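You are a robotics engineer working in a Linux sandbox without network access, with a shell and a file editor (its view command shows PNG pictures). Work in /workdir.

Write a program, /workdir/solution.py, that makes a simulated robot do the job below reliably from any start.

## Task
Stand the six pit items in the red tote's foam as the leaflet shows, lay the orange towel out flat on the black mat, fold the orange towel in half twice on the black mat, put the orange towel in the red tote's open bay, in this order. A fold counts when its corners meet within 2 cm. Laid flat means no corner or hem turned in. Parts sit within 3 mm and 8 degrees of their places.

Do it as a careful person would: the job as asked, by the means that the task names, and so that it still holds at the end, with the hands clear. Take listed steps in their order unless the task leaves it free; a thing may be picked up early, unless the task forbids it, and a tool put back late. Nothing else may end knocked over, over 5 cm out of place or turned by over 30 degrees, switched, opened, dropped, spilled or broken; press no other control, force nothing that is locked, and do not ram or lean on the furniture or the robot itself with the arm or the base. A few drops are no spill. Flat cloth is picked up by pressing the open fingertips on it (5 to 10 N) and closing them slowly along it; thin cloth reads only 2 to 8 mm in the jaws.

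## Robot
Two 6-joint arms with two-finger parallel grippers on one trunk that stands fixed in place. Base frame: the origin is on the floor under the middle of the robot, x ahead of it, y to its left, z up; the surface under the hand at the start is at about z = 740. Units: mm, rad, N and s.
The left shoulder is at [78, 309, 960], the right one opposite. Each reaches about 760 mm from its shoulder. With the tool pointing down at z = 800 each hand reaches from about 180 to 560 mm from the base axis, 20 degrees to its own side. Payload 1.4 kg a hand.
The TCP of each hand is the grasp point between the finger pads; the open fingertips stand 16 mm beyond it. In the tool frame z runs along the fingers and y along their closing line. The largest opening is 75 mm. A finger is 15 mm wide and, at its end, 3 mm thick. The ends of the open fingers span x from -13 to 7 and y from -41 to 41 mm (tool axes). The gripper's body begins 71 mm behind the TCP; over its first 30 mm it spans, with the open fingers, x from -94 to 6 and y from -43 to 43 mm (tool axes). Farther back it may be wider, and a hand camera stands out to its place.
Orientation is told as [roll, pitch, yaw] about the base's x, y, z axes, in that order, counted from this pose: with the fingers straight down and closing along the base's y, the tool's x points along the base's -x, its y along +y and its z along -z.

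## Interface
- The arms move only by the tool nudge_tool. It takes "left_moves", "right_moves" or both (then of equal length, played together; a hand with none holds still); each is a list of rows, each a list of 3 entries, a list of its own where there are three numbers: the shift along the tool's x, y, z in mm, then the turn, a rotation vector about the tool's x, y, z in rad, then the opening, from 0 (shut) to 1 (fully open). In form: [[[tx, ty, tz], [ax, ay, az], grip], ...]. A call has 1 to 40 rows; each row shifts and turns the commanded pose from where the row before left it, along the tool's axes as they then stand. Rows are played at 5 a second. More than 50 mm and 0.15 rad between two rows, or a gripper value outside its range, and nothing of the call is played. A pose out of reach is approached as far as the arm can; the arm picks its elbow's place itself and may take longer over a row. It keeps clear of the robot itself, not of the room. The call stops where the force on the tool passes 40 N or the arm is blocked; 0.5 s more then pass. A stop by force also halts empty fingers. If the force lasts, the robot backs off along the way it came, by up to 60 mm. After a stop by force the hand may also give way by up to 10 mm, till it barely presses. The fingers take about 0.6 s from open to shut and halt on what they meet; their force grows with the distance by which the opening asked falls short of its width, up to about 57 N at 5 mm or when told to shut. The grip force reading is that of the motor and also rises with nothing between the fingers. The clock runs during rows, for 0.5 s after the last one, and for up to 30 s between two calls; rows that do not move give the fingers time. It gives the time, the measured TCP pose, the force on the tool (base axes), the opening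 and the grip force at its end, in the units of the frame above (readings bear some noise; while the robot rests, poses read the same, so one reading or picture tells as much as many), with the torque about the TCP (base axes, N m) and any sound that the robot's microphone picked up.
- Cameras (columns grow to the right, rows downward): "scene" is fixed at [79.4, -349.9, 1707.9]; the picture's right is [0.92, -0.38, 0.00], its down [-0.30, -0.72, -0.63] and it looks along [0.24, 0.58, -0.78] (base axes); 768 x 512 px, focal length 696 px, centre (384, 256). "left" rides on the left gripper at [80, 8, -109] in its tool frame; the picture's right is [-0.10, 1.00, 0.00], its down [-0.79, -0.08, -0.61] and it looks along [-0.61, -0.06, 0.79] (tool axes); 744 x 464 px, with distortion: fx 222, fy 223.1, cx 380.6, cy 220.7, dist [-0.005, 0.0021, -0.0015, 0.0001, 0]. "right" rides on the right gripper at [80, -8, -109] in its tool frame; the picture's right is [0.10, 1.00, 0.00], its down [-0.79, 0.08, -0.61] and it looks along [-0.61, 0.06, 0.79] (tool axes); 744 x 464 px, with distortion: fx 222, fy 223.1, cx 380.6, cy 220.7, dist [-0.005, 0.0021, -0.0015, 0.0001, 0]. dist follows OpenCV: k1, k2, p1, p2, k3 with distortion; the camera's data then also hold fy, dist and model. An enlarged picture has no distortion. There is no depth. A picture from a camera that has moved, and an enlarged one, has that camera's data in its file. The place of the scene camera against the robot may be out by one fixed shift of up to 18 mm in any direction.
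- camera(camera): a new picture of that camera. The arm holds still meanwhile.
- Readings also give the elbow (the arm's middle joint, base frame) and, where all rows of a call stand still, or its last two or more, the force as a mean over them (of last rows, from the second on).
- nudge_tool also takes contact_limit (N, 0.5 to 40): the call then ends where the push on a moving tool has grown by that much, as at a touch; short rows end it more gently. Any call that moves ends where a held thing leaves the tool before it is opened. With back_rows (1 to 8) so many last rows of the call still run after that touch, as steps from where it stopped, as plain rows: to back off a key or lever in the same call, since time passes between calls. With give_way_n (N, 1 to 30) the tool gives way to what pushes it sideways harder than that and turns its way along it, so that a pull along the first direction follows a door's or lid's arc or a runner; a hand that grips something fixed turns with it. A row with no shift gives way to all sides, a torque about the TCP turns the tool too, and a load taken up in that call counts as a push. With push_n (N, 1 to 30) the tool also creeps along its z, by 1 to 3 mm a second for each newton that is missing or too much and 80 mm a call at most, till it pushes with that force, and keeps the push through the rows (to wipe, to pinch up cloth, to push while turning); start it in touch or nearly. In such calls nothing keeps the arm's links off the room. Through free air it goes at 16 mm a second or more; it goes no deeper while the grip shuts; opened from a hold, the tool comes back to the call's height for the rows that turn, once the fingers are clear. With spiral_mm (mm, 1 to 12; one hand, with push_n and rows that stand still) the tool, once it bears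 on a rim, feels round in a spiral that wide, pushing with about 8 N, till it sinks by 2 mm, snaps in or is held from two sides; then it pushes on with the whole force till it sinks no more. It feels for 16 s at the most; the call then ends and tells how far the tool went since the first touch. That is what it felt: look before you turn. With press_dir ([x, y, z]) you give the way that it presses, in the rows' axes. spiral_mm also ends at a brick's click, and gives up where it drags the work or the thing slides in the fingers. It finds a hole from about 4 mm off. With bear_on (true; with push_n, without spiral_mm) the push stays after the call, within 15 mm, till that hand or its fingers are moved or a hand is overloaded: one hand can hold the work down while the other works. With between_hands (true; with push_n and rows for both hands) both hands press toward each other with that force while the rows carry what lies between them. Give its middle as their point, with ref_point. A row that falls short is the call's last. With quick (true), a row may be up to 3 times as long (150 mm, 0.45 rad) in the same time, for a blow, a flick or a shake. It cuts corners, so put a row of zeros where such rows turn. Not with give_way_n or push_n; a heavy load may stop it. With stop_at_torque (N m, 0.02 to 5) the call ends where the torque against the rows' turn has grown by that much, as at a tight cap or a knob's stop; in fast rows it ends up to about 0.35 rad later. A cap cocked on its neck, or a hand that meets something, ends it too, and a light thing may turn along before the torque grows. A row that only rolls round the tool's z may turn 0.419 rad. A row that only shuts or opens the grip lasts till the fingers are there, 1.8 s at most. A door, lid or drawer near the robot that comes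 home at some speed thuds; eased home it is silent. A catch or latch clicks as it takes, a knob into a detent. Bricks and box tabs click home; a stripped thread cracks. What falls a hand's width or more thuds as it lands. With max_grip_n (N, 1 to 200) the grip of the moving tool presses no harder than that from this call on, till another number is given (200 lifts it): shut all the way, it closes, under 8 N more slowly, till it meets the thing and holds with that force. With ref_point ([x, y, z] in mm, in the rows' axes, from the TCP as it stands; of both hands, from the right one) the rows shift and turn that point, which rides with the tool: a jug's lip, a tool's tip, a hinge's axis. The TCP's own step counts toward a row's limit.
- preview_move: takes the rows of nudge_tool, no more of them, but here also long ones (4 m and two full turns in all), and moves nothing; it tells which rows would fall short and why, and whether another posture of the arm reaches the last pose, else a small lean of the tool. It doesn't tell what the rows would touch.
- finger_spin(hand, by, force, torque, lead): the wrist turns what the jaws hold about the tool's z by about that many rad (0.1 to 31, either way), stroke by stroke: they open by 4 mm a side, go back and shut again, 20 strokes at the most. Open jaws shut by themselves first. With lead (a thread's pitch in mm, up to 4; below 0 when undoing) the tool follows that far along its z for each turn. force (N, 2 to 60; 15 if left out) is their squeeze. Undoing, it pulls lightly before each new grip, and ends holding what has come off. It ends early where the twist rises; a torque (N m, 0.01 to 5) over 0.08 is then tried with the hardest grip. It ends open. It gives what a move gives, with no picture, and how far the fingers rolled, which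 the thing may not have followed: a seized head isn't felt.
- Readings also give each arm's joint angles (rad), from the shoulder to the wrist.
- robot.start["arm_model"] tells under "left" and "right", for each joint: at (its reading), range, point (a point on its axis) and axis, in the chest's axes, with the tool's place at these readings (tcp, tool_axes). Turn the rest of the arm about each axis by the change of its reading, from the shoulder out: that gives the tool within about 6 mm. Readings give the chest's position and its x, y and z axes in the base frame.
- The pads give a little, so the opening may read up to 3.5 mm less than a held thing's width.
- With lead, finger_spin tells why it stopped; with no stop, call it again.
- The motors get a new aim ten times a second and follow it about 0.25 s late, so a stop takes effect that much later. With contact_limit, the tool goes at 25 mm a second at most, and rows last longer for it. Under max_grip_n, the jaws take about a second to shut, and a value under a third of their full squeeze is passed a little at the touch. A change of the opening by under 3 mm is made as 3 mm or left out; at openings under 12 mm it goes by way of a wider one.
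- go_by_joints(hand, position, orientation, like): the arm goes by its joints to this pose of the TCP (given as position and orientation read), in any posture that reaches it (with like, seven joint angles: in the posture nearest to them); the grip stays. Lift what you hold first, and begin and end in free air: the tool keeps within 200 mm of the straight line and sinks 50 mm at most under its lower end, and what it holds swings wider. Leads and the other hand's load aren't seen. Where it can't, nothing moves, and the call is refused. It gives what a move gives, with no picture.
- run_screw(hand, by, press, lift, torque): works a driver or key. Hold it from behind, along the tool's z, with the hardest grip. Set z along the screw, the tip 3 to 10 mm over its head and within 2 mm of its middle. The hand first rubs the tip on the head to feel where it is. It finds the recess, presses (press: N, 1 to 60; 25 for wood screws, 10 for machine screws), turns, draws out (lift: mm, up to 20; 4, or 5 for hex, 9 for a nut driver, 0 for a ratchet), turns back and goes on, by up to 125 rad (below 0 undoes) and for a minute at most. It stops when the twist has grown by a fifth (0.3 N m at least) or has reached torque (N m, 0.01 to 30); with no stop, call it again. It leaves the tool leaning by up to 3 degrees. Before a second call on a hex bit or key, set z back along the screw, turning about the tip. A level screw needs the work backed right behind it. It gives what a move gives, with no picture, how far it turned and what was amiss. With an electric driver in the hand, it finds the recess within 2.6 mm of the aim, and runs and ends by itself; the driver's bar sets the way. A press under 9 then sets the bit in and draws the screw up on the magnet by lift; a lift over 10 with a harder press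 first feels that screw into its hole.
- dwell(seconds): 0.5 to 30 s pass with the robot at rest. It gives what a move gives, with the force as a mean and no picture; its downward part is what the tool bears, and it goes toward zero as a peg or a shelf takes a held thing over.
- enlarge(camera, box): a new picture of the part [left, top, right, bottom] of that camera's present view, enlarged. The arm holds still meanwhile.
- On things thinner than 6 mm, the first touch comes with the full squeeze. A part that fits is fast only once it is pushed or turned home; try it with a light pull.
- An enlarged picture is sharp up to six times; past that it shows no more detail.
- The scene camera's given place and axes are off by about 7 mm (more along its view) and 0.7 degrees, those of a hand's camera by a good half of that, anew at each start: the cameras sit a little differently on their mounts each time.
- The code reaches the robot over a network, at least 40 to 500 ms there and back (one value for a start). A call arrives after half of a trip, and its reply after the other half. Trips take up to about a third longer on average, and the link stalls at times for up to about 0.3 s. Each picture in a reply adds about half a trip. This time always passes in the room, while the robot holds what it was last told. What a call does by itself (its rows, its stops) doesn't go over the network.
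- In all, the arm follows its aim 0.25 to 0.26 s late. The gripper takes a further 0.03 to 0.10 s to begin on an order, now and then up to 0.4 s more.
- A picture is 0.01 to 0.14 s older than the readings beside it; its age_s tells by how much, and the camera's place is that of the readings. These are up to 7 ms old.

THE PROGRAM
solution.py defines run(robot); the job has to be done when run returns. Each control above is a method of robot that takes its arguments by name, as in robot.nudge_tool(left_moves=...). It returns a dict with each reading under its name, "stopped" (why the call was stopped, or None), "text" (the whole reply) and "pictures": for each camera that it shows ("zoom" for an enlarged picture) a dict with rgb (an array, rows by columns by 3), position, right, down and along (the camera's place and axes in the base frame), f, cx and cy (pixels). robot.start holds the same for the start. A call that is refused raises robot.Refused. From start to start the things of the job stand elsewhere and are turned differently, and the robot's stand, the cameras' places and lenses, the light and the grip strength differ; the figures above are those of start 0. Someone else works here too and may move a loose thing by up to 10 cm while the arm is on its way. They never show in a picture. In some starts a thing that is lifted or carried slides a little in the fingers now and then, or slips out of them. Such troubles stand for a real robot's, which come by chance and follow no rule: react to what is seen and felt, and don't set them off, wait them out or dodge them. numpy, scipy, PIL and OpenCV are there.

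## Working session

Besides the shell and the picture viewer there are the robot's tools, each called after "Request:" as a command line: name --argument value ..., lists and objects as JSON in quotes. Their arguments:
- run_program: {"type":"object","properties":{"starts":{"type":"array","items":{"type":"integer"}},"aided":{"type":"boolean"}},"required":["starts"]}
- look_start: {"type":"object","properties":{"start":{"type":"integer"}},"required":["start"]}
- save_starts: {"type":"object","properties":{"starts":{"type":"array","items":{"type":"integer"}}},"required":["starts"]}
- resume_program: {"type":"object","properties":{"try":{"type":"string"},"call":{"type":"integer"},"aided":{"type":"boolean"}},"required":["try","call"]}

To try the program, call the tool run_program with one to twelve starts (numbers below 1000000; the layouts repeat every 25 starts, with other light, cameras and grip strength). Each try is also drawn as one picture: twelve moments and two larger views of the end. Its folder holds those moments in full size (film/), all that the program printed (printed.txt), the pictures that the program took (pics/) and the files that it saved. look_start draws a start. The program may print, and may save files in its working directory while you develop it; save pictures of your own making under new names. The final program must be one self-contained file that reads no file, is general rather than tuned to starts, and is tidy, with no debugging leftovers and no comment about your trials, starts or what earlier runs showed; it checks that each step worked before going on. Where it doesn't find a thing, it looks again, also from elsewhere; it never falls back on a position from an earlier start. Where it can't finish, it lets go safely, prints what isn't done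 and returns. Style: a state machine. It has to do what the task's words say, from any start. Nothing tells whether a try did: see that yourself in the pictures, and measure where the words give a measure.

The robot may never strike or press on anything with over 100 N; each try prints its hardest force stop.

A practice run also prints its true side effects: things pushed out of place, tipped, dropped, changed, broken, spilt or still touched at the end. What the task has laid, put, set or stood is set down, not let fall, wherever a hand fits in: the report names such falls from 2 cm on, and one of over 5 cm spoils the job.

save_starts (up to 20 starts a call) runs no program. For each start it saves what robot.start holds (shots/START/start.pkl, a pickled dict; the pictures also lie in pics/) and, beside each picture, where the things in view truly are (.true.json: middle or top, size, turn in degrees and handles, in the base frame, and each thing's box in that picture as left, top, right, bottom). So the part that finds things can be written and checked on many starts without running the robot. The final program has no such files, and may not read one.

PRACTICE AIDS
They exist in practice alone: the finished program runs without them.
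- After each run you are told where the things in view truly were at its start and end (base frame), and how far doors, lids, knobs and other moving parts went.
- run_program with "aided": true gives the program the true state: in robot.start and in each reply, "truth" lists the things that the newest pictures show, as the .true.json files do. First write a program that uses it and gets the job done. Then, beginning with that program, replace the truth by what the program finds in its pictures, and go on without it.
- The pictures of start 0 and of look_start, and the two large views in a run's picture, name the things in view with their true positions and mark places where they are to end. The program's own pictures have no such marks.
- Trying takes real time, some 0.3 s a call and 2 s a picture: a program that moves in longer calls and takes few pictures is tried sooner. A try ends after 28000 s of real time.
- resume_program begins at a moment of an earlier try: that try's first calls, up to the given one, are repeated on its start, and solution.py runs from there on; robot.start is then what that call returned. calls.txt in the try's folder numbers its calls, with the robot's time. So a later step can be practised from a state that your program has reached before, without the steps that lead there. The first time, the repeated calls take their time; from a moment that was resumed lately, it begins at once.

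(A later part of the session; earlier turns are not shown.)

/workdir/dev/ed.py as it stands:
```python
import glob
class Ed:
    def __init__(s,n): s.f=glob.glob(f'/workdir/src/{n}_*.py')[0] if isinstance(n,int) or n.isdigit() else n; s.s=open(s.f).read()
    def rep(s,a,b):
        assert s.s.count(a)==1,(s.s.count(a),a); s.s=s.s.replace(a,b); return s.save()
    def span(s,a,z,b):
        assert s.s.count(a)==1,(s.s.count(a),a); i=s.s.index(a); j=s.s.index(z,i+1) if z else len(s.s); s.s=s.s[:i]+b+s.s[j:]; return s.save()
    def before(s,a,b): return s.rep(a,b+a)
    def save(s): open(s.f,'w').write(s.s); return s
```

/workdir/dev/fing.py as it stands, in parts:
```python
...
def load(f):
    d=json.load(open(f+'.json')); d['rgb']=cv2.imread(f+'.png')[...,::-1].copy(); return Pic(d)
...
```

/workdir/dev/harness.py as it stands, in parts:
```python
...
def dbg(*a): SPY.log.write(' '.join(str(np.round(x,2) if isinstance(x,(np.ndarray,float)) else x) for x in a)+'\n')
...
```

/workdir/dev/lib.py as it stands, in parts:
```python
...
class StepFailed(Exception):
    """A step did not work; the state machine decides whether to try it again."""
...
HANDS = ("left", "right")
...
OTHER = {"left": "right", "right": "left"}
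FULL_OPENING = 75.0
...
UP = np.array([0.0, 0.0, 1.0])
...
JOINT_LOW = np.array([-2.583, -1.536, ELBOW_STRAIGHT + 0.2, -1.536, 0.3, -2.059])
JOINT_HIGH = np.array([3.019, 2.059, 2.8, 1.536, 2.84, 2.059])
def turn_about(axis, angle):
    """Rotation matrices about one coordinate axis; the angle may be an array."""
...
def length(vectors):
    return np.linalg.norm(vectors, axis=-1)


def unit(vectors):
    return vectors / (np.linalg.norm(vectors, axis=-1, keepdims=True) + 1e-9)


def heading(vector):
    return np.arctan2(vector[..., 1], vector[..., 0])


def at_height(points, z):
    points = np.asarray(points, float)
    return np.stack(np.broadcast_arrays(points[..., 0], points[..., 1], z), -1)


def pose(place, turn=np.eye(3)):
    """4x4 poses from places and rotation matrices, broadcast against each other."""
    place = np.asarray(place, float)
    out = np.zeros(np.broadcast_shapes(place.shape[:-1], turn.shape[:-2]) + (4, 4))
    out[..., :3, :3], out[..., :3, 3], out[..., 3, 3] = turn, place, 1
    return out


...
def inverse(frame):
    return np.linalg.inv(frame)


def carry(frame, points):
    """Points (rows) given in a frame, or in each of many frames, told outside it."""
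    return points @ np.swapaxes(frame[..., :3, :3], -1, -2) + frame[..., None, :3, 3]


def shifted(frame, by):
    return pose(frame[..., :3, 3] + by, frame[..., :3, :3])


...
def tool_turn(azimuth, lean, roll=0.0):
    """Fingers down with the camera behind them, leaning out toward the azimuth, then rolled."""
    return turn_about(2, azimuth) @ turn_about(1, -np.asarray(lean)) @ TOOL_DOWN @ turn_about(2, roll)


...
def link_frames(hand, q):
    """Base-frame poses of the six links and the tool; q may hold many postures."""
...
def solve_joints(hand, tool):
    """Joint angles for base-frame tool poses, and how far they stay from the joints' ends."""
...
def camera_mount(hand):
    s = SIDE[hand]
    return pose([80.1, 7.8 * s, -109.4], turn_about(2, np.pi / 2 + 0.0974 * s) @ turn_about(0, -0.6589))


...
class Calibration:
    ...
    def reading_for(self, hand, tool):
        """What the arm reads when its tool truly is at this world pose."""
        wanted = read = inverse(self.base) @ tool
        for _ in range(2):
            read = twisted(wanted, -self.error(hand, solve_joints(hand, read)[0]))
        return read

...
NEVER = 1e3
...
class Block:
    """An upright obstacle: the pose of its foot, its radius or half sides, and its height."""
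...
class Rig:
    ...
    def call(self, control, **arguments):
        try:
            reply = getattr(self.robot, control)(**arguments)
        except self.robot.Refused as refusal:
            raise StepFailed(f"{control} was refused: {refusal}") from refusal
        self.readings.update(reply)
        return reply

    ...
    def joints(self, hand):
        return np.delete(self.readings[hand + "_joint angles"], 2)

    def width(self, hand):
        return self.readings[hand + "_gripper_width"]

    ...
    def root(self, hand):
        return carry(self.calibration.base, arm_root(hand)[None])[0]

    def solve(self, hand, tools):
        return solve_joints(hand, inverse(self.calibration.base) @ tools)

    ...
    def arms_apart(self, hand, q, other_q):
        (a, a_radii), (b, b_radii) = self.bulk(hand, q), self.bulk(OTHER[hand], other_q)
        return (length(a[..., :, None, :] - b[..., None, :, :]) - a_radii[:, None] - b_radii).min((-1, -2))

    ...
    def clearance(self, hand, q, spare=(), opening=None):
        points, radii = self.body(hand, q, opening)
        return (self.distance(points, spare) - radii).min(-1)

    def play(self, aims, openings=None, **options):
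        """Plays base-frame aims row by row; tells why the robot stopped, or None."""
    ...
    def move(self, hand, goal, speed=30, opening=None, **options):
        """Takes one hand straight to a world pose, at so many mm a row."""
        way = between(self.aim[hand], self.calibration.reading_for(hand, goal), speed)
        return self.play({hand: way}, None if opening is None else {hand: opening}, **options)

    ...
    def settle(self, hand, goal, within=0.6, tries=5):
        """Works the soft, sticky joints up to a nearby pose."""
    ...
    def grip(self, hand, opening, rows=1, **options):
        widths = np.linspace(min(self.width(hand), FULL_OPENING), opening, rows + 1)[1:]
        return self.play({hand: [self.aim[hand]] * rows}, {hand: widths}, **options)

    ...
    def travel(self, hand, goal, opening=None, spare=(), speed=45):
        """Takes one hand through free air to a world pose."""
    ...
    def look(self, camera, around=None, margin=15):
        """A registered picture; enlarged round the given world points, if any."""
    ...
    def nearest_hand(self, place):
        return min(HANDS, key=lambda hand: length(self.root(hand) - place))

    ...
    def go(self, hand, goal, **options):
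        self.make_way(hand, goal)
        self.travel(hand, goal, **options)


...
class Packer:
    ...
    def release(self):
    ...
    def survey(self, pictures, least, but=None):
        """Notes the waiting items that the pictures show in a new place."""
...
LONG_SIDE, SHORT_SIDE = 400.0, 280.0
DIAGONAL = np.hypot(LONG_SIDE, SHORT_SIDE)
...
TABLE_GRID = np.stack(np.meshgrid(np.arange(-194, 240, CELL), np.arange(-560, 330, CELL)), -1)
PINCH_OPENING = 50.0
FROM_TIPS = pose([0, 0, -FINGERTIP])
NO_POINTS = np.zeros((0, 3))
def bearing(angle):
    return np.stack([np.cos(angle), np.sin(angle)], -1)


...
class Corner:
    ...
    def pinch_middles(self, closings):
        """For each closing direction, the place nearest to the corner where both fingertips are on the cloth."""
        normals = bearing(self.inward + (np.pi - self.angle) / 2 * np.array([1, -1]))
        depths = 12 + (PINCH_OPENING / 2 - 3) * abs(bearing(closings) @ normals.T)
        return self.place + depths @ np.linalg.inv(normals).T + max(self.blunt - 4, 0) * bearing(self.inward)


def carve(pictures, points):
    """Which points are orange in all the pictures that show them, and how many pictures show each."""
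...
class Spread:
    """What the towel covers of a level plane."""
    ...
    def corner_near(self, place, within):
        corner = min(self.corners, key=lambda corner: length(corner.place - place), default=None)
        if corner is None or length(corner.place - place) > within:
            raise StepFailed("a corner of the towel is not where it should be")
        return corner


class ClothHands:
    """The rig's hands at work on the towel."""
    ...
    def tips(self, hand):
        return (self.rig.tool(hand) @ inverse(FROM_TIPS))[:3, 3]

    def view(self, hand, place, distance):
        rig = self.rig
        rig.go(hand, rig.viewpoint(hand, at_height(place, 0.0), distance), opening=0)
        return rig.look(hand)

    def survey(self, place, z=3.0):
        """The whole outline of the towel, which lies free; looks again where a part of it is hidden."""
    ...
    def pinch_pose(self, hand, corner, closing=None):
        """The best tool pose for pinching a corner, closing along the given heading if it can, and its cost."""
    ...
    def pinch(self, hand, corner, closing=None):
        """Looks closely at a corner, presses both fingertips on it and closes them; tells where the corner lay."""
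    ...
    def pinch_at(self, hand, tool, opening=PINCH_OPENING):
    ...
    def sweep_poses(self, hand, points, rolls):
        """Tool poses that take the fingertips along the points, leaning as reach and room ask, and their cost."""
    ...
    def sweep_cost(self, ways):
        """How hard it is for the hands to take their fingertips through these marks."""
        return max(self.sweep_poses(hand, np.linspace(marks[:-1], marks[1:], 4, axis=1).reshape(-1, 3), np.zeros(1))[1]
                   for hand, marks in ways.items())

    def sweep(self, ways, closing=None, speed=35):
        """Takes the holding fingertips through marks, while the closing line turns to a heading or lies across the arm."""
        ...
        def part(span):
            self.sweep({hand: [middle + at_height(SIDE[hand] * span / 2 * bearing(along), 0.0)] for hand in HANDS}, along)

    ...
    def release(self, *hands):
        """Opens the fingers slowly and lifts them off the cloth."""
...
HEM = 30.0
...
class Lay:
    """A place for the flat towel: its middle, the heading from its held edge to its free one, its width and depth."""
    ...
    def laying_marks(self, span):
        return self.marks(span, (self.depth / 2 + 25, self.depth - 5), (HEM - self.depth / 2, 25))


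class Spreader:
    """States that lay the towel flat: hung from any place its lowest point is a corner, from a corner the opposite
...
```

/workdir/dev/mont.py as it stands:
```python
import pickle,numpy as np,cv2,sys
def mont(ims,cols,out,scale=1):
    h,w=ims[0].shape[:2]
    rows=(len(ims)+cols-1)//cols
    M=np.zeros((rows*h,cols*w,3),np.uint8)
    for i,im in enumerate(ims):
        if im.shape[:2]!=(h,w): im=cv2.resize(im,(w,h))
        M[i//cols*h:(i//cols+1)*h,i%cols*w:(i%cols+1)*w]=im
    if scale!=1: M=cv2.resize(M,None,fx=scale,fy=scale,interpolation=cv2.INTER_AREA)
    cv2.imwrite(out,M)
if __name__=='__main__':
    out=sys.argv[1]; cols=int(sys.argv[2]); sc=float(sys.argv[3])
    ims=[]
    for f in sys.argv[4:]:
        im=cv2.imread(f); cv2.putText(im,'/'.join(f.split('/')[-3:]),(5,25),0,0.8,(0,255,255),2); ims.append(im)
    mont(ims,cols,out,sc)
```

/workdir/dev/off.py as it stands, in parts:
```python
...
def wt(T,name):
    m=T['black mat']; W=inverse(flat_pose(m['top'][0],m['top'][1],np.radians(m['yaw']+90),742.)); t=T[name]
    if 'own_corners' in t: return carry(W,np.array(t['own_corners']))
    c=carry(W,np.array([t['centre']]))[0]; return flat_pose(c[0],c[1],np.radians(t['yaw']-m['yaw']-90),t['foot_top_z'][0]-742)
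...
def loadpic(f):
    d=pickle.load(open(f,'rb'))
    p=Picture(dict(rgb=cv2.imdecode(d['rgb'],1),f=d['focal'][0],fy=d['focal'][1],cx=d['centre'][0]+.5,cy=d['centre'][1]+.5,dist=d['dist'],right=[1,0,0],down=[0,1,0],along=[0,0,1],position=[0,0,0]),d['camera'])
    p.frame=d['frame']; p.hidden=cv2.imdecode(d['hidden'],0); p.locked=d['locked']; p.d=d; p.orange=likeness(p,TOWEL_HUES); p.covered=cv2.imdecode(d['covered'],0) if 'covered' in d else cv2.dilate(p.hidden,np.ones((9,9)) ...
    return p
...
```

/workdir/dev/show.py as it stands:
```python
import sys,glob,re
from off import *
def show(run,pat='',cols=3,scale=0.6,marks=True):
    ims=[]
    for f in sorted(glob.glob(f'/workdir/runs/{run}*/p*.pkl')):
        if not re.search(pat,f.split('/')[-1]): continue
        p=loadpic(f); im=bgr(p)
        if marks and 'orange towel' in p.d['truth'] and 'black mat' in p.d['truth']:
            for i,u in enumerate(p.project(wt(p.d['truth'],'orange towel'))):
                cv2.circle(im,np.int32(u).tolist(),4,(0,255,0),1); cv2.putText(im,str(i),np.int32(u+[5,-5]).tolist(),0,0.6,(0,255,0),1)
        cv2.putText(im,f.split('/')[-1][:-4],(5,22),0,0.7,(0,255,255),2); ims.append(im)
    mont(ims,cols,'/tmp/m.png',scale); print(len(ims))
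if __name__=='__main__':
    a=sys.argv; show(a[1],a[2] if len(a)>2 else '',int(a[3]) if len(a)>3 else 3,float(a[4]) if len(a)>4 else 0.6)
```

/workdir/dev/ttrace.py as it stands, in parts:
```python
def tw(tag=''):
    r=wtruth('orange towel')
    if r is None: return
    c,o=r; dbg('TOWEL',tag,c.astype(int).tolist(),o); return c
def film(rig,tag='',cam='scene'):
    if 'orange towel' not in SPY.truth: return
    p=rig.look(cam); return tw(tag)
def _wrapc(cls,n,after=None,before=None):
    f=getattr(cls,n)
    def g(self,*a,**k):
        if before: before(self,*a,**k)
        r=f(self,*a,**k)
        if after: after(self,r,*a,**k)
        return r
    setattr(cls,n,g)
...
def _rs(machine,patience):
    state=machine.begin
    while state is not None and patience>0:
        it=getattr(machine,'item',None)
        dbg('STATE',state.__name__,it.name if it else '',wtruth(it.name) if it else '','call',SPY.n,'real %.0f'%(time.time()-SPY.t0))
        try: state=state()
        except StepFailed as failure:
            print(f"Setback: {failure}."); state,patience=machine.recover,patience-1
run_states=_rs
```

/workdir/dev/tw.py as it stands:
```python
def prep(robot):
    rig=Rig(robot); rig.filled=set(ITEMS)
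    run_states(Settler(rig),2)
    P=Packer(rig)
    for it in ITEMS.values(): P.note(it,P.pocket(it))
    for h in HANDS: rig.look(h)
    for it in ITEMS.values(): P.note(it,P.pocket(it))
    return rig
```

```bash
cd /workdir/dev; cat > e_.py <<'E'
from ed import Ed
e=Ed(45)
e.rep('''        orange, views = carve(pictures, at_height(TABLE_GRID, z))
''','''        self.pictures = list(pictures)
        orange, views = carve(pictures, at_height(TABLE_GRID, z))
''')
e.span('    def pinch(self','    def pinch_at','''    def pinch(self, hand, corner, closing=None):
        """Looks closely at a corner, presses both fingertips on it and closes them; tells where the corner lay."""
        rig = self.rig
        for _ in range(3):
            tool, cost = self.pinch_pose(hand, corner, closing)
            if cost >= NEVER:
                raise StepFailed(f"the {hand} hand does not reach the towel's corner")
            nod = turn_about(1, -max(0.35 + np.arcsin(tool[2, 0]), 0))
            rig.go(hand, shifted(tool, 95 * UP) @ pose(np.zeros(3), nod), opening=PINCH_OPENING)
            spread = Spread([rig.look(hand)])
            if length(spread.rim - corner.place).min() < corner.blunt + 10:
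                corner = next((near for near in spread.corners if length(near.place - corner.place) < 20), corner)
                break
            corner = spread.corner_near(corner.place, 120)
        middle = corner.pinch_middles(heading(tool[:3, 1]))
        self.pinch_at(hand, pose(at_height(middle, 0.0), tool[:3, :3]) @ FROM_TIPS)
        return corner

''')
e.span('    def side_view(self','    def check_hold','''    def level_pose(self, hand, tools, costs):
        """The cheapest of some chains of tool poses in the air, for reach and room."""
        rig = self.rig
        q, margin = rig.solve(hand, tools)
        room = np.minimum(rig.clearance(hand, q, ("towel",), PINCH_OPENING),
                          rig.arms_apart(hand, q, rig.joints(OTHER[hand])))
        trouble = 30 * np.maximum(0.15 - margin, 0) + 0.2 * np.maximum(20 - room, 0)
        return tools[np.argmin(costs + trouble.max(-1))]

    def side_view(self, hand, place, swing):
        """A level look at a place in the air, from beside the arm's own direction."""
        rig = self.rig
        turn, lean, distance, rise = (grid.ravel() for grid in np.meshgrid(
            np.linspace(-0.9, 0.9, 13), [1.15, 1.3, 1.45], [190, 230, 270, 320], [-10, 20, 50]))
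        azimuth = heading(place - rig.root(hand)) + turn
        eyes = place + at_height(-distance[:, None] * bearing(azimuth), rise)
        tools = pose(eyes, tool_turn(azimuth, lean)) @ pose(-camera_mount(hand)[:3, 3])
        costs = 3 * abs(turn - swing) + abs(lean - 1.3) + abs(distance - 230) / 200 + abs(rise) / 100
        rig.travel(hand, self.level_pose(hand, tools[:, None], costs)[0], opening=FULL_OPENING)
        return rig.look(hand)

    def lowest_point(self, holder, pictures, radius):
        """A place a finger's width above the lowest point of the towel that hangs from a hand."""
        top = self.tips(holder)
        steps = np.arange(-radius, radius + 1, 4.0)
        points = np.stack(np.meshgrid(top[0] + steps, top[1] + steps, np.arange(60, 400, 4.0)), -1).reshape(-1, 3)
        if len(pictures) == 1:
            points = points[abs((points - top)[:, :2] @ unit(top - pictures[0].eye)[:2]) < 4]
        for picture in pictures:
            points = points[carve([picture], points)[0]]
            if len(points) < 60:
                raise StepFailed("the towel is not seen hanging from the hand")
        lowest = points[np.argsort(points[:, 2])[:12]]
        tip = lowest[length(lowest[:, None] - lowest).sum(1).argmin()]
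        return at_height(points[length(points - tip - 12 * UP) < 18].mean(0), tip[2] + 12)

    def catch(self, hand, place):
        """Takes the lowest point of the hanging towel, which is about at this place; tells where it was."""
        rig = self.rig
        pictures = [self.side_view(hand, place, swing) for swing in (-0.5, 0.5)]
        for _ in range(2):
            place = self.lowest_point(OTHER[hand], pictures, 120)
            turn, lean = (grid.ravel() for grid in np.meshgrid(np.linspace(-0.9, 0.9, 13), np.linspace(1.0, 1.6, 7)))
            tools = pose(place, tool_turn(heading(place - rig.root(hand)) + turn, lean))
            before, at = self.level_pose(hand, tools[:, None] @ pose([[6, 0, -90], [6, 0, 6]]), abs(turn) - 2 * lean)
            if len(pictures) < 3:
                rig.travel(hand, before, opening=55, spare=("towel",))
                pictures.append(rig.look(hand))
        rig.move(hand, at, speed=20)
        rig.settle(hand, at, within=4, tries=2)
        rig.grip(hand, 0, max_grip_n=200)
        return place

''')
e.rep('def sweep_poses(self, hand, points, rolls):','def sweep_poses(self, hand, points, rolls, lean=None):')
e.rep('''        total, sources = np.zeros(len(leans)), []
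        for cost in trouble + 0.2 * leans ** 2:''','''        total, sources = 0 * leans if lean is None else 100 * (leans - lean) ** 2, []
        for cost in trouble + 4 * np.maximum(0.3 - margin, 0) + 0.2 * leans ** 2:''')
e.rep('''            tools = self.sweep_poses(hand, points, roll + share * (rolls - roll))[0]''','''            lean = np.pi - rig.joints(hand)[1:4].sum()
            tools = self.sweep_poses(hand, points, roll + share * (rolls - roll), lean)[0]''')
e.rep('''            aims[hand] = [rig.calibration.reading_for(hand, tool) for tool in tools]
''','''            q = solve_joints(hand, np.array([rig.calibration.reading_for(hand, tool) for tool in tools]))[0]
            aims[hand] = link_frames(hand, np.clip(q, JOINT_LOW + 0.02, JOINT_HIGH - 0.02))[6]
''')
e.span('        wanted = 170.0','        part(span - 15)','''        wanted = least
        part(wanted)
        while wanted < DIAGONAL + 20 and self.span() > wanted - 30:
            wanted += 40 if self.span() > wanted - 20 else 22
            part(wanted)
        span = self.span()
''')
e.rep('def stretch(self, middle, along):','def stretch(self, middle, along, least):')
e=Ed(50)
e.span('class Spreader:',None,'''class Spreader:
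    """States that lay the towel flat. Hung from any place, its lowest point is a corner, which the far hand takes;
    drawn over the mat by both hands it shows more corners, among which the near hand finds a neighbouring one."""

    def __init__(self, rig):
        self.rig, self.cloth = rig, ClothHands(rig)
        self.near = self.far = self.lay = self.spot = self.span = self.spread = None
        self.done = False

    def undone(self):
        return [] if self.done else ["lay the towel flat"]

    def begin(self):
        rig, cloth = self.rig, self.cloth
        self.near = rig.nearest_hand(np.zeros(3))
        self.far = OTHER[self.near]
        lays = [Lay(np.array([-x, -y]), 0.0, LONG_SIDE, SHORT_SIDE) for x in (0, 10, 20, 35, 50) for y in (-15, 0, 15)]
        lays += [replace(lay, away=np.pi / 2, width=SHORT_SIDE, depth=LONG_SIDE) for lay in lays]
        self.lay = min(lays, key=lambda lay: cloth.sweep_cost(lay.laying_marks(lay.width - 2 * HEM))
                       + (length(lay.middle) / 30) ** 2 + lay.depth / 200)
        spots = np.array(list(itertools.product((-60, -20, 20), (-100, -50, 0, 50, 100), (CATCH_HEIGHT,))))
        self.spot = min(spots, key=lambda spot: abs(length(spot - rig.root(self.far)) - 600)
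                        + 3 * max(length(spot - rig.root(self.near)) - 520, 0) + length(spot[:2]) / 3)
        return self.take_up

    def take_up(self):
        cloth = self.cloth
        spread = cloth.survey(np.zeros(2))
        cloth.pinch(self.near, min(spread.corners, key=lambda corner: cloth.pinch_pose(self.near, corner)[1] + corner.doubt))
        return self.catch_corner

    def catch_corner(self):
        rig, cloth = self.rig, self.cloth
        top = self.spot + 410 * UP
        cloth.sweep({self.near: [at_height((cloth.tips(self.near) + top) / 2, 330.0), top]})
        rig.blocks["towel"] = Block(pose(at_height(top, 0.0)), (70,), 450)
        tip = cloth.lowest_point(self.near, [cloth.side_view(self.far, self.spot, 0)], 120)
        if abs(tip[2] - CATCH_HEIGHT - 10) > 15:
            cloth.sweep({self.near: [top + (CATCH_HEIGHT + 10 - tip[2]) * UP]})
        for _ in range(3):
            cloth.catch(self.far, self.spot)
            if 1.2 < rig.width(self.far) < ONE_LAYER:
                rig.load[self.far] = NO_POINTS
                return self.stretch
            rig.grip(self.far, FULL_OPENING)
            rig.move(self.far, rig.tool(self.far) @ pose([0, 0, -110]))
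        raise StepFailed(f"the {self.far} hand does not get a single corner")

    def stretch(self):
        cloth, lay = self.cloth, self.lay
        self.span = cloth.stretch(np.array([-40, 0, lay.depth + 50]), np.pi / 2, max(cloth.span() - 10, 150))
        return self.lay_flat if abs(self.span + 2 * HEM - lay.width) < 35 else self.change_hold

    def change_hold(self):
        """Draws the hanging corners onto the mat; the near hand lets go and takes one of them."""
        rig, cloth, near = self.rig, self.cloth, self.near
        depth = np.interp(self.span, (250, 420), (LONG_SIDE, 250))
        drawings = [(Lay(np.array([-30 * np.sin(away), 0]), away, 0, 0).marks(
            self.span - 15, (start, depth + 20), (start, depth - 10), (start - 80, depth - 50),
            (end, max(depth + 20 + end - start, 60))), start - end, away)
            for away, end in ((0, -135), (np.pi / 2, -170)) for start in range(-20, 121, 20)]
        marks, _, away = min(drawings, key=lambda way: cloth.sweep_cost(way[0]) - way[1] / 100 + way[2])
        cloth.sweep(marks, away + np.pi / 2, speed=25)
        cloth.sweep({near: [at_height(marks[near][-1] * 0.9, 40.0)]}, away + np.pi / 2)
        cloth.release(near)
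        rig.blocks.pop("towel", None)
        spread = Spread([cloth.view(near, (marks[near][0] + marks[self.far][0]) / 2, 340)])
        held = cloth.tips(self.far)

        def cost(corner):
            distance = length(at_height(corner.place, 0.0) - held)
            return cloth.pinch_pose(near, corner)[1] + corner.doubt + abs(distance + 35 - self.lay.width) / 30

        cloth.pinch(near, min(spread.corners, key=cost))
        return self.stretch

    def lay_flat(self):
        rig, cloth, lay = self.rig, self.cloth, self.lay
        marks = lay.laying_marks(self.span - 15)
        cloth.sweep({hand: way[:1] + 30 * UP for hand, way in marks.items()}, lay.along, speed=22)
        rig.call("dwell", seconds=1.0)
        cloth.sweep(marks, lay.along, speed=18)
        cloth.release(*HANDS)
        return self.check_flat

    def check_flat(self):
        self.spread = self.cloth.survey(self.lay.middle)
        self.done = True
        return None

    def recover(self):
        return None
''')
e.rep('HEM = 30.0\n','HEM = 30.0\nONE_LAYER = 5.2\nCATCH_HEIGHT = 145.0\n')
Ed(45).before('    def pinch_middles','''    @property
    def doubt(self):
        """How unlike one of the towel's own corners this one looks."""
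        return max(self.blunt - 4, 0) / 3 + 4 * abs(self.angle - np.pi / 2)

''')
E
python3 e_.py; cat > e9.py <<'E'
@harness
def run(robot):
    rig=prep(robot); S=Spreader(rig); run_states(S,1); film(rig,'end')
E
sed -i 's/    while state is not None and patience>0:/    while state is not None and patience>0 and time.time()-SPY.t0<LIMIT:/; 1i LIMIT=700' ttrace.py
python3 build.py tw.py ttrace.py e9.py
```

```text
(no output)
```

Request:
resume_program --try "014_start2" --call 234 --aided true

```text
start 2: the program ran to its end; ended at 580 s after 54 calls; force stops 0; side effects: pit towel is still touched; picture: runs/024_start2/film.png
truly, at the start (base frame, mm): yellow oil bottle middle [331.0, 49.0, 781.0], turned -98.0 degrees; blue cleaner bottle middle [533.0, 77.0, 778.0], turned 140.0 degrees; clear wheel tube middle [435.0, 94.0, 766.0], turned -50.0 degrees; green battery tin middle [536.0, 157.0, 759.0], turned -40.0 degrees; purple step gauge middle [372.0, 60.0, 756.0], turned -88.0 degrees; pink grease pot middle [284.0, -58.0, 759.0], turned 54.0 degrees; orange towel middle [460.0, 268.0, 768.0], its own corners [[373.0, 310.0, 745.0], [477.0, 198.0, 745.0], [396.0, 250.0, 769.0], [551.0, 367.0, 746.0]], 22% lying open; black mat top [435.0, 160.0, 742.0], turned -90.0 degrees; red tote's open bay top [471.0, -230.0, 744.0], turned -90.0 degrees; red tote middle [425.0, -230.0, 754.0], turned -90.0 degrees
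truly, at the end (base frame, mm): yellow oil bottle middle [303.0, -137.0, 793.0], turned -127.0 degrees; blue cleaner bottle middle [303.0, -187.0, 790.0], turned 108.0 degrees; clear wheel tube middle [302.0, -241.0, 778.0], turned -66.0 degrees; green battery tin middle [303.0, -307.0, 771.0], turned 90.0 degrees; purple step gauge middle [345.0, -194.0, 768.0], turned -90.0 degrees; pink grease pot middle [344.0, -288.0, 771.0], turned 54.0 degrees; orange towel middle [388.0, 175.0, 1089.0], its own corners [[407.0, 211.0, 890.0], [432.0, 108.0, 1146.0], [321.0, 154.0, 1196.0], [421.0, 164.0, 889.0]], 10% lying open; black mat top [435.0, 160.0, 742.0], turned -90.0 degrees; red tote's open bay top [469.0, -229.0, 744.0], turned -90.0 degrees; red tote middle [423.0, -229.0, 754.0], turned -90.0 degrees
Setback: the right hand does not get a single corner.
real 273 s
```

```bash
cd /workdir/dev; ./T 024 | grep -v swept; python3 show.py 024 'p0(1[5-9]|[2-9])' 5 0.45
```

```text
== /workdir/runs/024_start2/log.txt
STATE begin call 0 real 0
STATE look_at_fingers call 3 real 10
STATE begin call 7 real 18
STATE take_up call 7 real 19
 SPREAD area 0.26 open 0 (27,-20 a89 b7) (-74,153 a46 b13) (60,232 a93 b7) (115,216 a130 b1) (150,104 a116 b3)
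TOWEL [[-62,150,3],[42,38,3],[-39,90,27],[116,207,4]] 0.22
 SPREAD area 0.21 open 97 (169,134 a97 b8) (26,-23 a89 b5)
TOWEL [[-62,150,3],[42,38,3],[-39,90,27],[116,207,4]] 0.22
 PINCH left [37 16] closing 70.0 lean -0.0 width 5.9 tips [27 16 10]
STATE catch_corner call 18 real 71
Setback: the right hand does not get a single corner.
TOWEL end [[-33,32,146],[-2,-53,405],[-116,-3,454],[-29,-11,146]] 0.09
11
```

View /tmp/m.png

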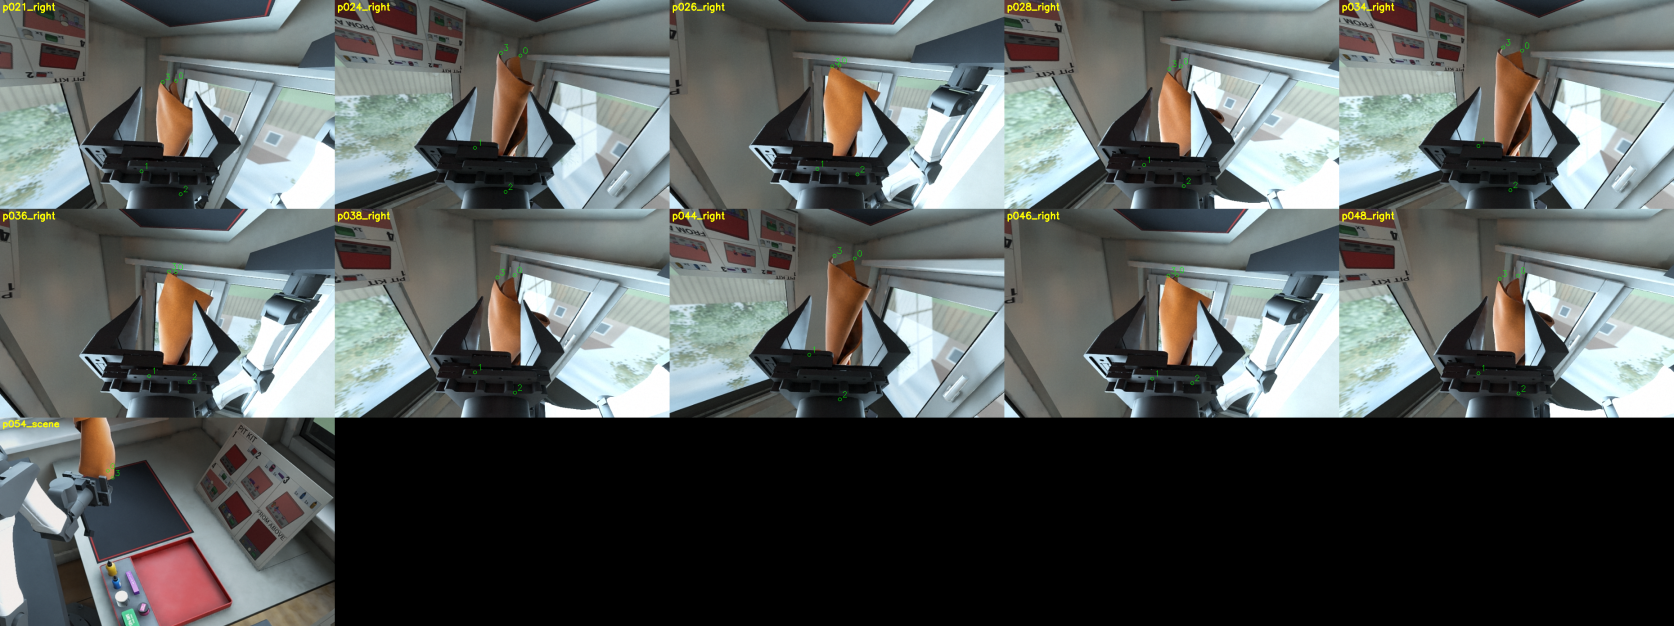

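```bash
cd /workdir/dev; grep "max_grip\|\[1[78]\]" ../runs/024*/log.txt | cut -c1-120
```

```text
  [17] nudge_tool lx11 p[477.9, 171.7, 757.1] F[-0.4, -0.5, 10.1] w6.2 g27.2 push_n=8 press_dir=[0.005628738338554709, -
  [18] nudge_tool lx4 p[467.0, 174.9, 767.6] F[-0.4, 0.5, -2.4] w5.9 g26.7  t=485.5 real=5.1  
  [30] nudge_tool rx1 p[430.0, 193.3, 881.9] F[-0.9, -1.5, 1.3] w6.8 g22.4 max_grip_n=200 t=519.6 real=14.1  
  [40] nudge_tool rx1 p[419.2, 182.5, 883.3] F[-1.7, -1.8, 1.3] w7.5 g16.8 max_grip_n=200 t=545.4 real=10.7  
  [51] nudge_tool rx1 p[418.8, 187.7, 884.5] F[-1.5, -2.7, 1.4] w8.1 g17.4 max_grip_n=200 t=575.6 real=9.6  
```

```bash
cd /workdir/dev; grep -o "^ *\[[0-9]*\] nudge_tool l[^g]*g[0-9.]*" ../runs/024*/log.txt ../runs/022*/log.txt | sed 's/.*\[\([0-9]*\)\] nudge.* w/\1:/' | awk -F' g' '$2>5' | tr '\n' ' '; cat > t_hull.py <<'E'
from off import *
ims=[]
for run,ns in (('023_start2',(23,25,28)),('024_start2',(24,26,28)),('024_start2',(34,36,38)),('024_start2',(44,46,48))):
    ps=[loadpic(f'/workdir/runs/{run}/p{n:03d}_right.pkl') for n in ns]
    top=ps[0].d['tools']['left'][:3,3]; st=np.arange(-100,101,2.); zs=np.arange(100,200,2.)
    P=np.stack(np.meshgrid(top[0]+st,top[1]+st,zs),-1); ok=np.ones(P.shape[:-1],bool)
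    for p in ps: ok&=carve([p],P)[0]
    h=np.where(ok.any(-1),zs[ok.argmax(-1)],200); im=cv2.applyColorMap(np.uint8(np.clip((h-h.min())*6,0,255)),cv2.COLORMAP_JET); im=cv2.resize(im,None,fx=4,fy=4,interpolation=0)
    for p in ps:
        for c in wt(p.d['truth'],'orange towel')[[0,3]]: cv2.circle(im,np.int32((c[:2]-top[:2]+101)*2).tolist(),4,(255,255,255),1)
        d=unit((top-p.eye)[:2]); cv2.line(im,np.int32(202-d*200).tolist(),np.int32(202-d*160).tolist(),(255,255,255),2)
    print(h.min(),[wt(p.d['truth'],'orange towel')[[0,3]].round().tolist() for p in ps],[p.locked for p in ps]); ims.append(im)
mont(ims,4,'/tmp/m.png',0.8)
E
python3 t_hull.py
```

```text
9:0.0 g40.0 17:6.2 g27.2 18:5.9 g26.7 19:5.9 g26.3 22:5.9 g27.0 8:0.0 g42.7 16:7.3 g31.9 17:7.1 g31.3 18:6.0 g25.2 20:4.6 g56.3 23:4.4 g56.4 27:0.0 g43.0 34:4.3 g55.9 35:4.3 g55.6 36:4.2 g55.7 38:4.2 g56.0 41:4.2 g55.9 45:0.0 g43.4 52:7.3 g39.6 53:6.8 g36.5 54:6.1 g33.2 56:6.0 g32.2 59:6.0 g32.3 63:0.0 g43.1 70:4.1 g17.5 71:3.8 g15.4 72:3.4 g13.9 74:3.4 g13.4 77:3.4 g13.0 81:0.0 g42.5 89:11.9 g45.5 90:11.4 g42.2 91:10.4 g36.1 93:8.9 g50.5 96:8.9 g51.8 100:0.0 g39.9 134.0 [[[-7.0, -33.0, 130.0], [1.0, -69.0, 133.0]], [[-8.0, -31.0, 130.0], [0.0, -70.0, 132.0]], [[-5.0, -31.0, 131.0], [-6.0, -85.0, 132.0]]] [True, True, True]
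148.0 [[[-21.0, 44.0, 146.0], [-15.0, -2.0, 146.0]], [[-21.0, 44.0, 145.0], [-14.0, -2.0, 146.0]], [[-17.0, 48.0, 147.0], [-19.0, 9.0, 145.0]]] [True, True, False]
148.0 [[[-24.0, 40.0, 146.0], [-20.0, -4.0, 146.0]], [[-27.0, 42.0, 146.0], [-19.0, 0.0, 146.0]], [[-27.0, 42.0, 146.0], [-18.0, 2.0, 146.0]]] [True, True, False]
150.0 [[[-29.0, 41.0, 146.0], [-18.0, -2.0, 146.0]], [[-29.0, 40.0, 146.0], [-18.0, -3.0, 147.0]], [[-28.0, 40.0, 146.0], [-17.0, 0.0, 147.0]]] [True, True, False]
```

View /tmp/m.png

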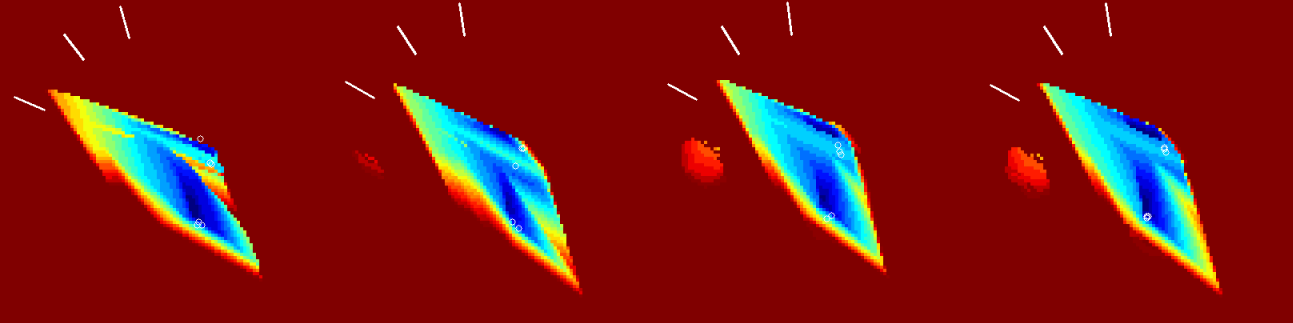

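```bash
cd /workdir/dev; cat > e_.py <<'E'
from ed import Ed
e=Ed(45)
e.span('    def lowest_point(self','    def check_hold','''    def lowest_point(self, holder, pictures):
        """The lowest point of the towel that hangs from a hand, and the middle of the cloth just above it."""
        top = self.tips(holder)
        steps = np.arange(-120, 121, 3.0)
        points = np.stack(np.meshgrid(top[0] + steps, top[1] + steps, np.arange(60, 360, 2.5)), -1).reshape(-1, 3)
        if len(pictures) == 1:
            points = points[abs((points - top)[:, :2] @ unit((top - pictures[0].eye)[:2])) < 3]
        for picture in pictures:
            points = points[carve([picture], points)[0] & (length(points - picture.eye) > 110)]
            if len(points) < 200:
                raise StepFailed("the towel is not seen hanging from the hand")
        lowest = points[np.argsort(points[:, 2])[:25]]
        tip = lowest[length(lowest[:, None] - lowest).sum(1).argmin()]
        return tip, points[points[:, 2] < tip[2] + 18].mean(0)

    def catch(self, hand, place, opening):
        """Closes the fingers on the lowest point of the hanging towel, which is about at this place."""
        rig = self.rig
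        pictures = [self.side_view(hand, place, swing) for swing in (-0.6, 0.6)]
        tip, _ = self.lowest_point(OTHER[hand], pictures)
        turn, lean = (grid.ravel() for grid in np.meshgrid(np.linspace(-0.9, 0.9, 13), np.linspace(1.0, 1.6, 7)))
        tools = pose(tip, tool_turn(heading(tip - rig.root(hand)) + turn, lean))
        before, _ = self.level_pose(hand, tools[:, None] @ pose([[-20, 0, -85], [-9, 0, 12]]), abs(turn) - 2 * lean)
        rig.travel(hand, before, opening=opening, spare=("towel",))
        tip, above = self.lowest_point(OTHER[hand], pictures + [rig.look(hand)])
        aside = np.clip((tip - above) @ before[:3, 1] / 2, -5, 5)
        tool = pose(tip, before[:3, :3]) @ pose([-9, aside, 12])
        rig.settle(hand, tool @ pose([0, 0, -60]), within=3, tries=2)
        rig.settle(hand, tool, within=4, tries=2)
        rig.grip(hand, 0, max_grip_n=200)

''')
e=Ed(50)
e.rep('tip = cloth.lowest_point(self.near, [cloth.side_view(self.far, self.spot, 0)], 120)','tip, _ = cloth.lowest_point(self.near, [cloth.side_view(self.far, self.spot, 0)])')
e.span('        for _ in range(3):\n            cloth.catch','        raise StepFailed(f"the {self.far} hand does not get','''        opening = 36
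        for _ in range(3):
            cloth.catch(self.far, self.spot, opening)
            if NO_LAYER < rig.width(self.far) < ONE_LAYER:
                rig.load[self.far] = NO_POINTS
                return self.stretch
            opening += 14 if rig.width(self.far) <= NO_LAYER else -8
            rig.grip(self.far, FULL_OPENING)
            rig.move(self.far, rig.tool(self.far) @ pose([0, 0, -110]))
''')
e.rep('ONE_LAYER = 5.2\n','ONE_LAYER = 5.2\n')
Ed(30).rep('NEVER = 1e3\n','NEVER = 1e3\nNO_LAYER = 0.8\n').rep('self.width(hand) > 1.2','self.width(hand) > NO_LAYER')
E
python3 e_.py; cat > e9.py <<'E'
def regrip(s,r,h,*a,**k):
    rig=s.rig; g=lambda:(rig.width(h),rig.readings[h+'_grip_force'])
    dbg('  GRIP',g())
    if g()[1]<38: rig.grip(h,0,max_grip_n=50); dbg('  GRIP a',g())
    if g()[1]<38: rig.play({h:[rig.aim[h]]*2},{h:[rig.width(h)-1,0]},max_grip_n=200); dbg('  GRIP b',g())
_wrapc(ClothHands,'pinch_at',regrip); _wrapc(ClothHands,'catch',regrip)
_wrapc(ClothHands,'lowest_point',lambda s,r,*a:(dbg('  LOWEST',*r),tw()))
@harness
def run(robot):
    rig=prep(robot); S=Spreader(rig); run_states(S,1); film(rig,'end')
E
python3 build.py tw.py ttrace.py e9.py
```

```text
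(no output)
```

Request:
resume_program --try "014_start2" --call 234 --aided true

```text
start 2: the program ran to its end; ended at 598 s after 66 calls; force stops 0; side effects: pit towel is still touched; picture: runs/025_start2/film.png
truly, at the start (base frame, mm): yellow oil bottle middle [331.0, 49.0, 781.0], turned -98.0 degrees; blue cleaner bottle middle [533.0, 77.0, 778.0], turned 140.0 degrees; clear wheel tube middle [435.0, 94.0, 766.0], turned -50.0 degrees; green battery tin middle [536.0, 157.0, 759.0], turned -40.0 degrees; purple step gauge middle [372.0, 60.0, 756.0], turned -88.0 degrees; pink grease pot middle [284.0, -58.0, 759.0], turned 54.0 degrees; orange towel middle [460.0, 268.0, 768.0], its own corners [[373.0, 310.0, 745.0], [477.0, 198.0, 745.0], [396.0, 250.0, 769.0], [551.0, 367.0, 746.0]], 22% lying open; black mat top [435.0, 160.0, 742.0], turned -90.0 degrees; red tote's open bay top [471.0, -230.0, 744.0], turned -90.0 degrees; red tote middle [425.0, -230.0, 754.0], turned -90.0 degrees
truly, at the end (base frame, mm): yellow oil bottle middle [303.0, -137.0, 793.0], turned -127.0 degrees; blue cleaner bottle middle [303.0, -187.0, 790.0], turned 108.0 degrees; clear wheel tube middle [302.0, -241.0, 778.0], turned -66.0 degrees; green battery tin middle [303.0, -307.0, 771.0], turned 90.0 degrees; purple step gauge middle [345.0, -194.0, 768.0], turned -90.0 degrees; pink grease pot middle [344.0, -288.0, 771.0], turned 54.0 degrees; orange towel middle [386.0, 174.0, 1102.0], its own corners [[392.0, 216.0, 903.0], [426.0, 104.0, 1158.0], [323.0, 168.0, 1200.0], [419.0, 171.0, 902.0]], 10% lying open; black mat top [435.0, 160.0, 742.0], turned -90.0 degrees; red tote's open bay top [469.0, -229.0, 744.0],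 turned -90.0 degrees; red tote middle [423.0, -229.0, 754.0], turned -90.0 degrees
Setback: the right hand does not get a single corner.
real 312 s
```

```bash
cd /workdir/dev; ./T 025 | grep -v swept; python3 show.py 025 'p(0[3-9]|1)' 5 0.45
```

```text
== /workdir/runs/025_start2/log.txt
STATE begin call 0 real 0
STATE look_at_fingers call 3 real 8
STATE begin call 7 real 16
STATE take_up call 7 real 17
 SPREAD area 0.26 open 0 (27,-20 a89 b7) (-74,151 a46 b12) (12,199 a123 b5) (59,232 a93 b7) (115,216 a129 b2) (148,104 a120 b2)
TOWEL [[-62,150,3],[42,38,3],[-39,90,27],[116,207,4]] 0.22
 SPREAD area 0.22 open 86 (172,133 a90 b9) (26,-23 a88 b6)
TOWEL [[-62,150,3],[42,38,3],[-39,90,27],[116,207,4]] 0.22
 PINCH left [38 16] closing 70.0 lean -0.0 width 6.2 tips [29 17 12]
 GRIP (6.2,22.3)
 GRIP a (6.2,23.2)
 GRIP b (6.2,22.5)
STATE catch_corner call 20 real 75
 LOWEST [-43.53 11.57 177.5 ] [-34.34 6.23 187.79]
TOWEL [[-26,53,180],[-7,-62,439],[-108,10,473],[-9,4,179]] 0.11
 LOWEST [-21.61 -7.01 162.5 ] [-26.34 19.38 175.65]
TOWEL [[-29,50,160],[-6,-59,417],[-110,8,456],[-14,1,159]] 0.11
 LOWEST [-21.71 -6.91 162.5 ] [-31.15 15.3 176.44]
TOWEL [[-28,48,160],[-6,-59,417],[-110,8,456],[-14,1,159]] 0.11
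 GRIP (0.0,40.1)
 LOWEST [-31.11 29.4 165 ] [-27.01 20.18 177.28]
TOWEL [[-31,50,160],[-6,-59,417],[-111,8,456],[-14,0,160]] 0.1
 LOWEST [-31.21 32.4 165 ] [-32.55 17.33 178.38]
TOWEL [[-29,48,160],[-8,-59,416],[-111,9,456],[-28,4,159]] 0.1
 GRIP (0.0,0.0)
 GRIP a (0.0,0.1)
 GRIP b (0.0,0.1)
 LOWEST [-19.37 -6.37 162.5 ] [-26.95 19.27 175.69]
TOWEL [[-33,44,160],[-7,-58,417],[-111,9,457],[-16,0,160]] 0.1
 LOWEST [-31.48 29.51 165 ] [-32.56 15.55 178.36]
TOWEL [[-33,44,160],[-7,-58,418],[-112,9,457],[-16,0,161]] 0.1
 GRIP (6.8,44.7)
Setback: the right hand does not get a single corner.
TOWEL end [[-34,35,159],[-5,-59,419],[-113,12,458],[-24,-14,160]] 0.1
8
```

```bash
cd /workdir/dev; grep "^ *\[\(29\|3[0-7]\|4[2-9]\|5[0-1]\)\]" ../runs/025*/log.txt | cut -c1-220; python3 - <<'E'
from off import *
import glob
for f in sorted(glob.glob('/workdir/runs/025*/p0[2-6]*right.pkl')):
    p=loadpic(f); c=wt(p.d['truth'],'orange towel')[[0,3]]; T=p.d['tools']['right']
    print(f[-14:],p.locked,T[:3,3].round(),carry(inverse(T),c).round().tolist())
E
python3 show.py 025 'p0(30|43|44|58|59|60)' 3 0.8
```

```text
  [29] nudge_tool rx6 p[374.2, 87.1, 912.3] F[1.2, 1.4, -3.1] w35.6 g0.0  t=518.4 real=6.4  
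  [30] camera camera=right t=None real=2.6  
  [31] nudge_tool rx5 p[390.9, 109.4, 911.1] F[-1.0, -2.2, 0.8] w35.6 g0.0  t=521.7 real=6.2  
  [32] nudge_tool rx2 p[394.1, 111.5, 902.3] F[-1.1, -1.3, 1.1] w35.6 g0.0  t=523.1 real=3.0  
  [33] nudge_tool rx7 p[429.4, 156.6, 904.3] F[-1.7, -1.3, 0.7] w35.6 g0.0  t=525.6 real=4.5  
  [34] nudge_tool rx2 p[432.3, 157.9, 898.0] F[-2.7, -2.2, 0.6] w35.6 g0.1  t=527.0 real=3.5  
  [35] nudge_tool rx1 p[432.3, 158.1, 897.6] F[-1.7, -1.9, 1.5] w0.0 g40.1 max_grip_n=200 t=528.5 real=3.7  
  [36] nudge_tool rx1 p[432.2, 158.4, 897.6] F[-1.4, -1.4, 1.3] w74.8 g0.1  t=530.1 real=3.4  
  [37] nudge_tool rx4 p[366.0, 75.3, 900.3] F[2.7, 2.9, -2.9] w74.8 g0.0  t=532.0 real=3.7  
  [42] nudge_tool rx6 p[365.0, 119.7, 912.7] F[-0.7, -1.5, 0.6] w49.9 g0.2  t=545.6 real=5.7  
  [43] camera camera=right t=None real=2.4  
  [44] nudge_tool rx5 p[378.9, 148.7, 902.2] F[-1.0, -1.1, 1.8] w49.9 g0.1  t=549.0 real=4.8  
  [45] nudge_tool rx2 p[380.5, 154.8, 900.8] F[-0.5, -2.6, 1.0] w49.9 g0.0  t=550.5 real=3.0  
  [46] nudge_tool rx7 p[411.7, 199.8, 902.2] F[-2.2, -3.6, 1.9] w49.9 g0.1  t=552.9 real=5.0  
  [47] nudge_tool rx2 p[414.6, 204.1, 902.2] F[-1.0, -2.7, 0.7] w49.9 g0.1  t=554.4 real=2.5  
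  [48] nudge_tool rx1 p[414.8, 203.9, 899.8] F[-1.7, -1.7, 0.9] w0.0 g0.0 max_grip_n=200 t=560.4 real=11.7  
  [49] nudge_tool rx1 p[414.8, 203.9, 899.8] F[-2.9, -1.1, 0.3] w0.0 g0.1 max_grip_n=50 t=561.6 real=2.1  
  [50] nudge_tool rx2 p[414.8, 203.9, 899.8] F[-0.1, -1.3, -0.1] w0.0 g0.1 max_grip_n=200 t=563.0 real=3.3  
  [51] nudge_tool rx1 p[415.1, 204.2, 898.1] F[-0.7, -1.4, 1.0] w74.8 g0.0  t=564.7 real=3.2  
p023_right.pkl True [-90. -81. 180.] [[-42.0, 33.0, 138.0], [-33.0, -11.0, 112.0]]
p026_right.pkl True [-119.  -27.  207.] [[13.0, 43.0, 118.0], [14.0, -5.0, 119.0]]
p028_right.pkl True [ -32. -104.  180.] [[-24.0, 9.0, 153.0], [-10.0, -10.0, 107.0]]
p030_right.pkl False [-69. -73. 181.] [[10.0, 44.0, 121.0], [14.0, 4.0, 93.0]]
p039_right.pkl True [-119.  -27.  210.] [[19.0, 42.0, 116.0], [21.0, -6.0, 114.0]]
p041_right.pkl True [ -36. -104.  180.] [[-24.0, 7.0, 153.0], [-11.0, -14.0, 106.0]]
p043_right.pkl False [-78. -40. 183.] [[26.0, 12.0, 100.0], [26.0, -15.0, 64.0]]
p054_right.pkl True [-120.  -23.  212.] [[25.0, 38.0, 109.0], [23.0, -11.0, 114.0]]
p056_right.pkl True [ -34. -105.  179.] [[-24.0, 11.0, 147.0], [-12.0, -9.0, 107.0]]
p058_right.pkl False [-68. -71. 180.] [[9.0, 45.0, 113.0], [10.0, 4.0, 89.0]]
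3
```

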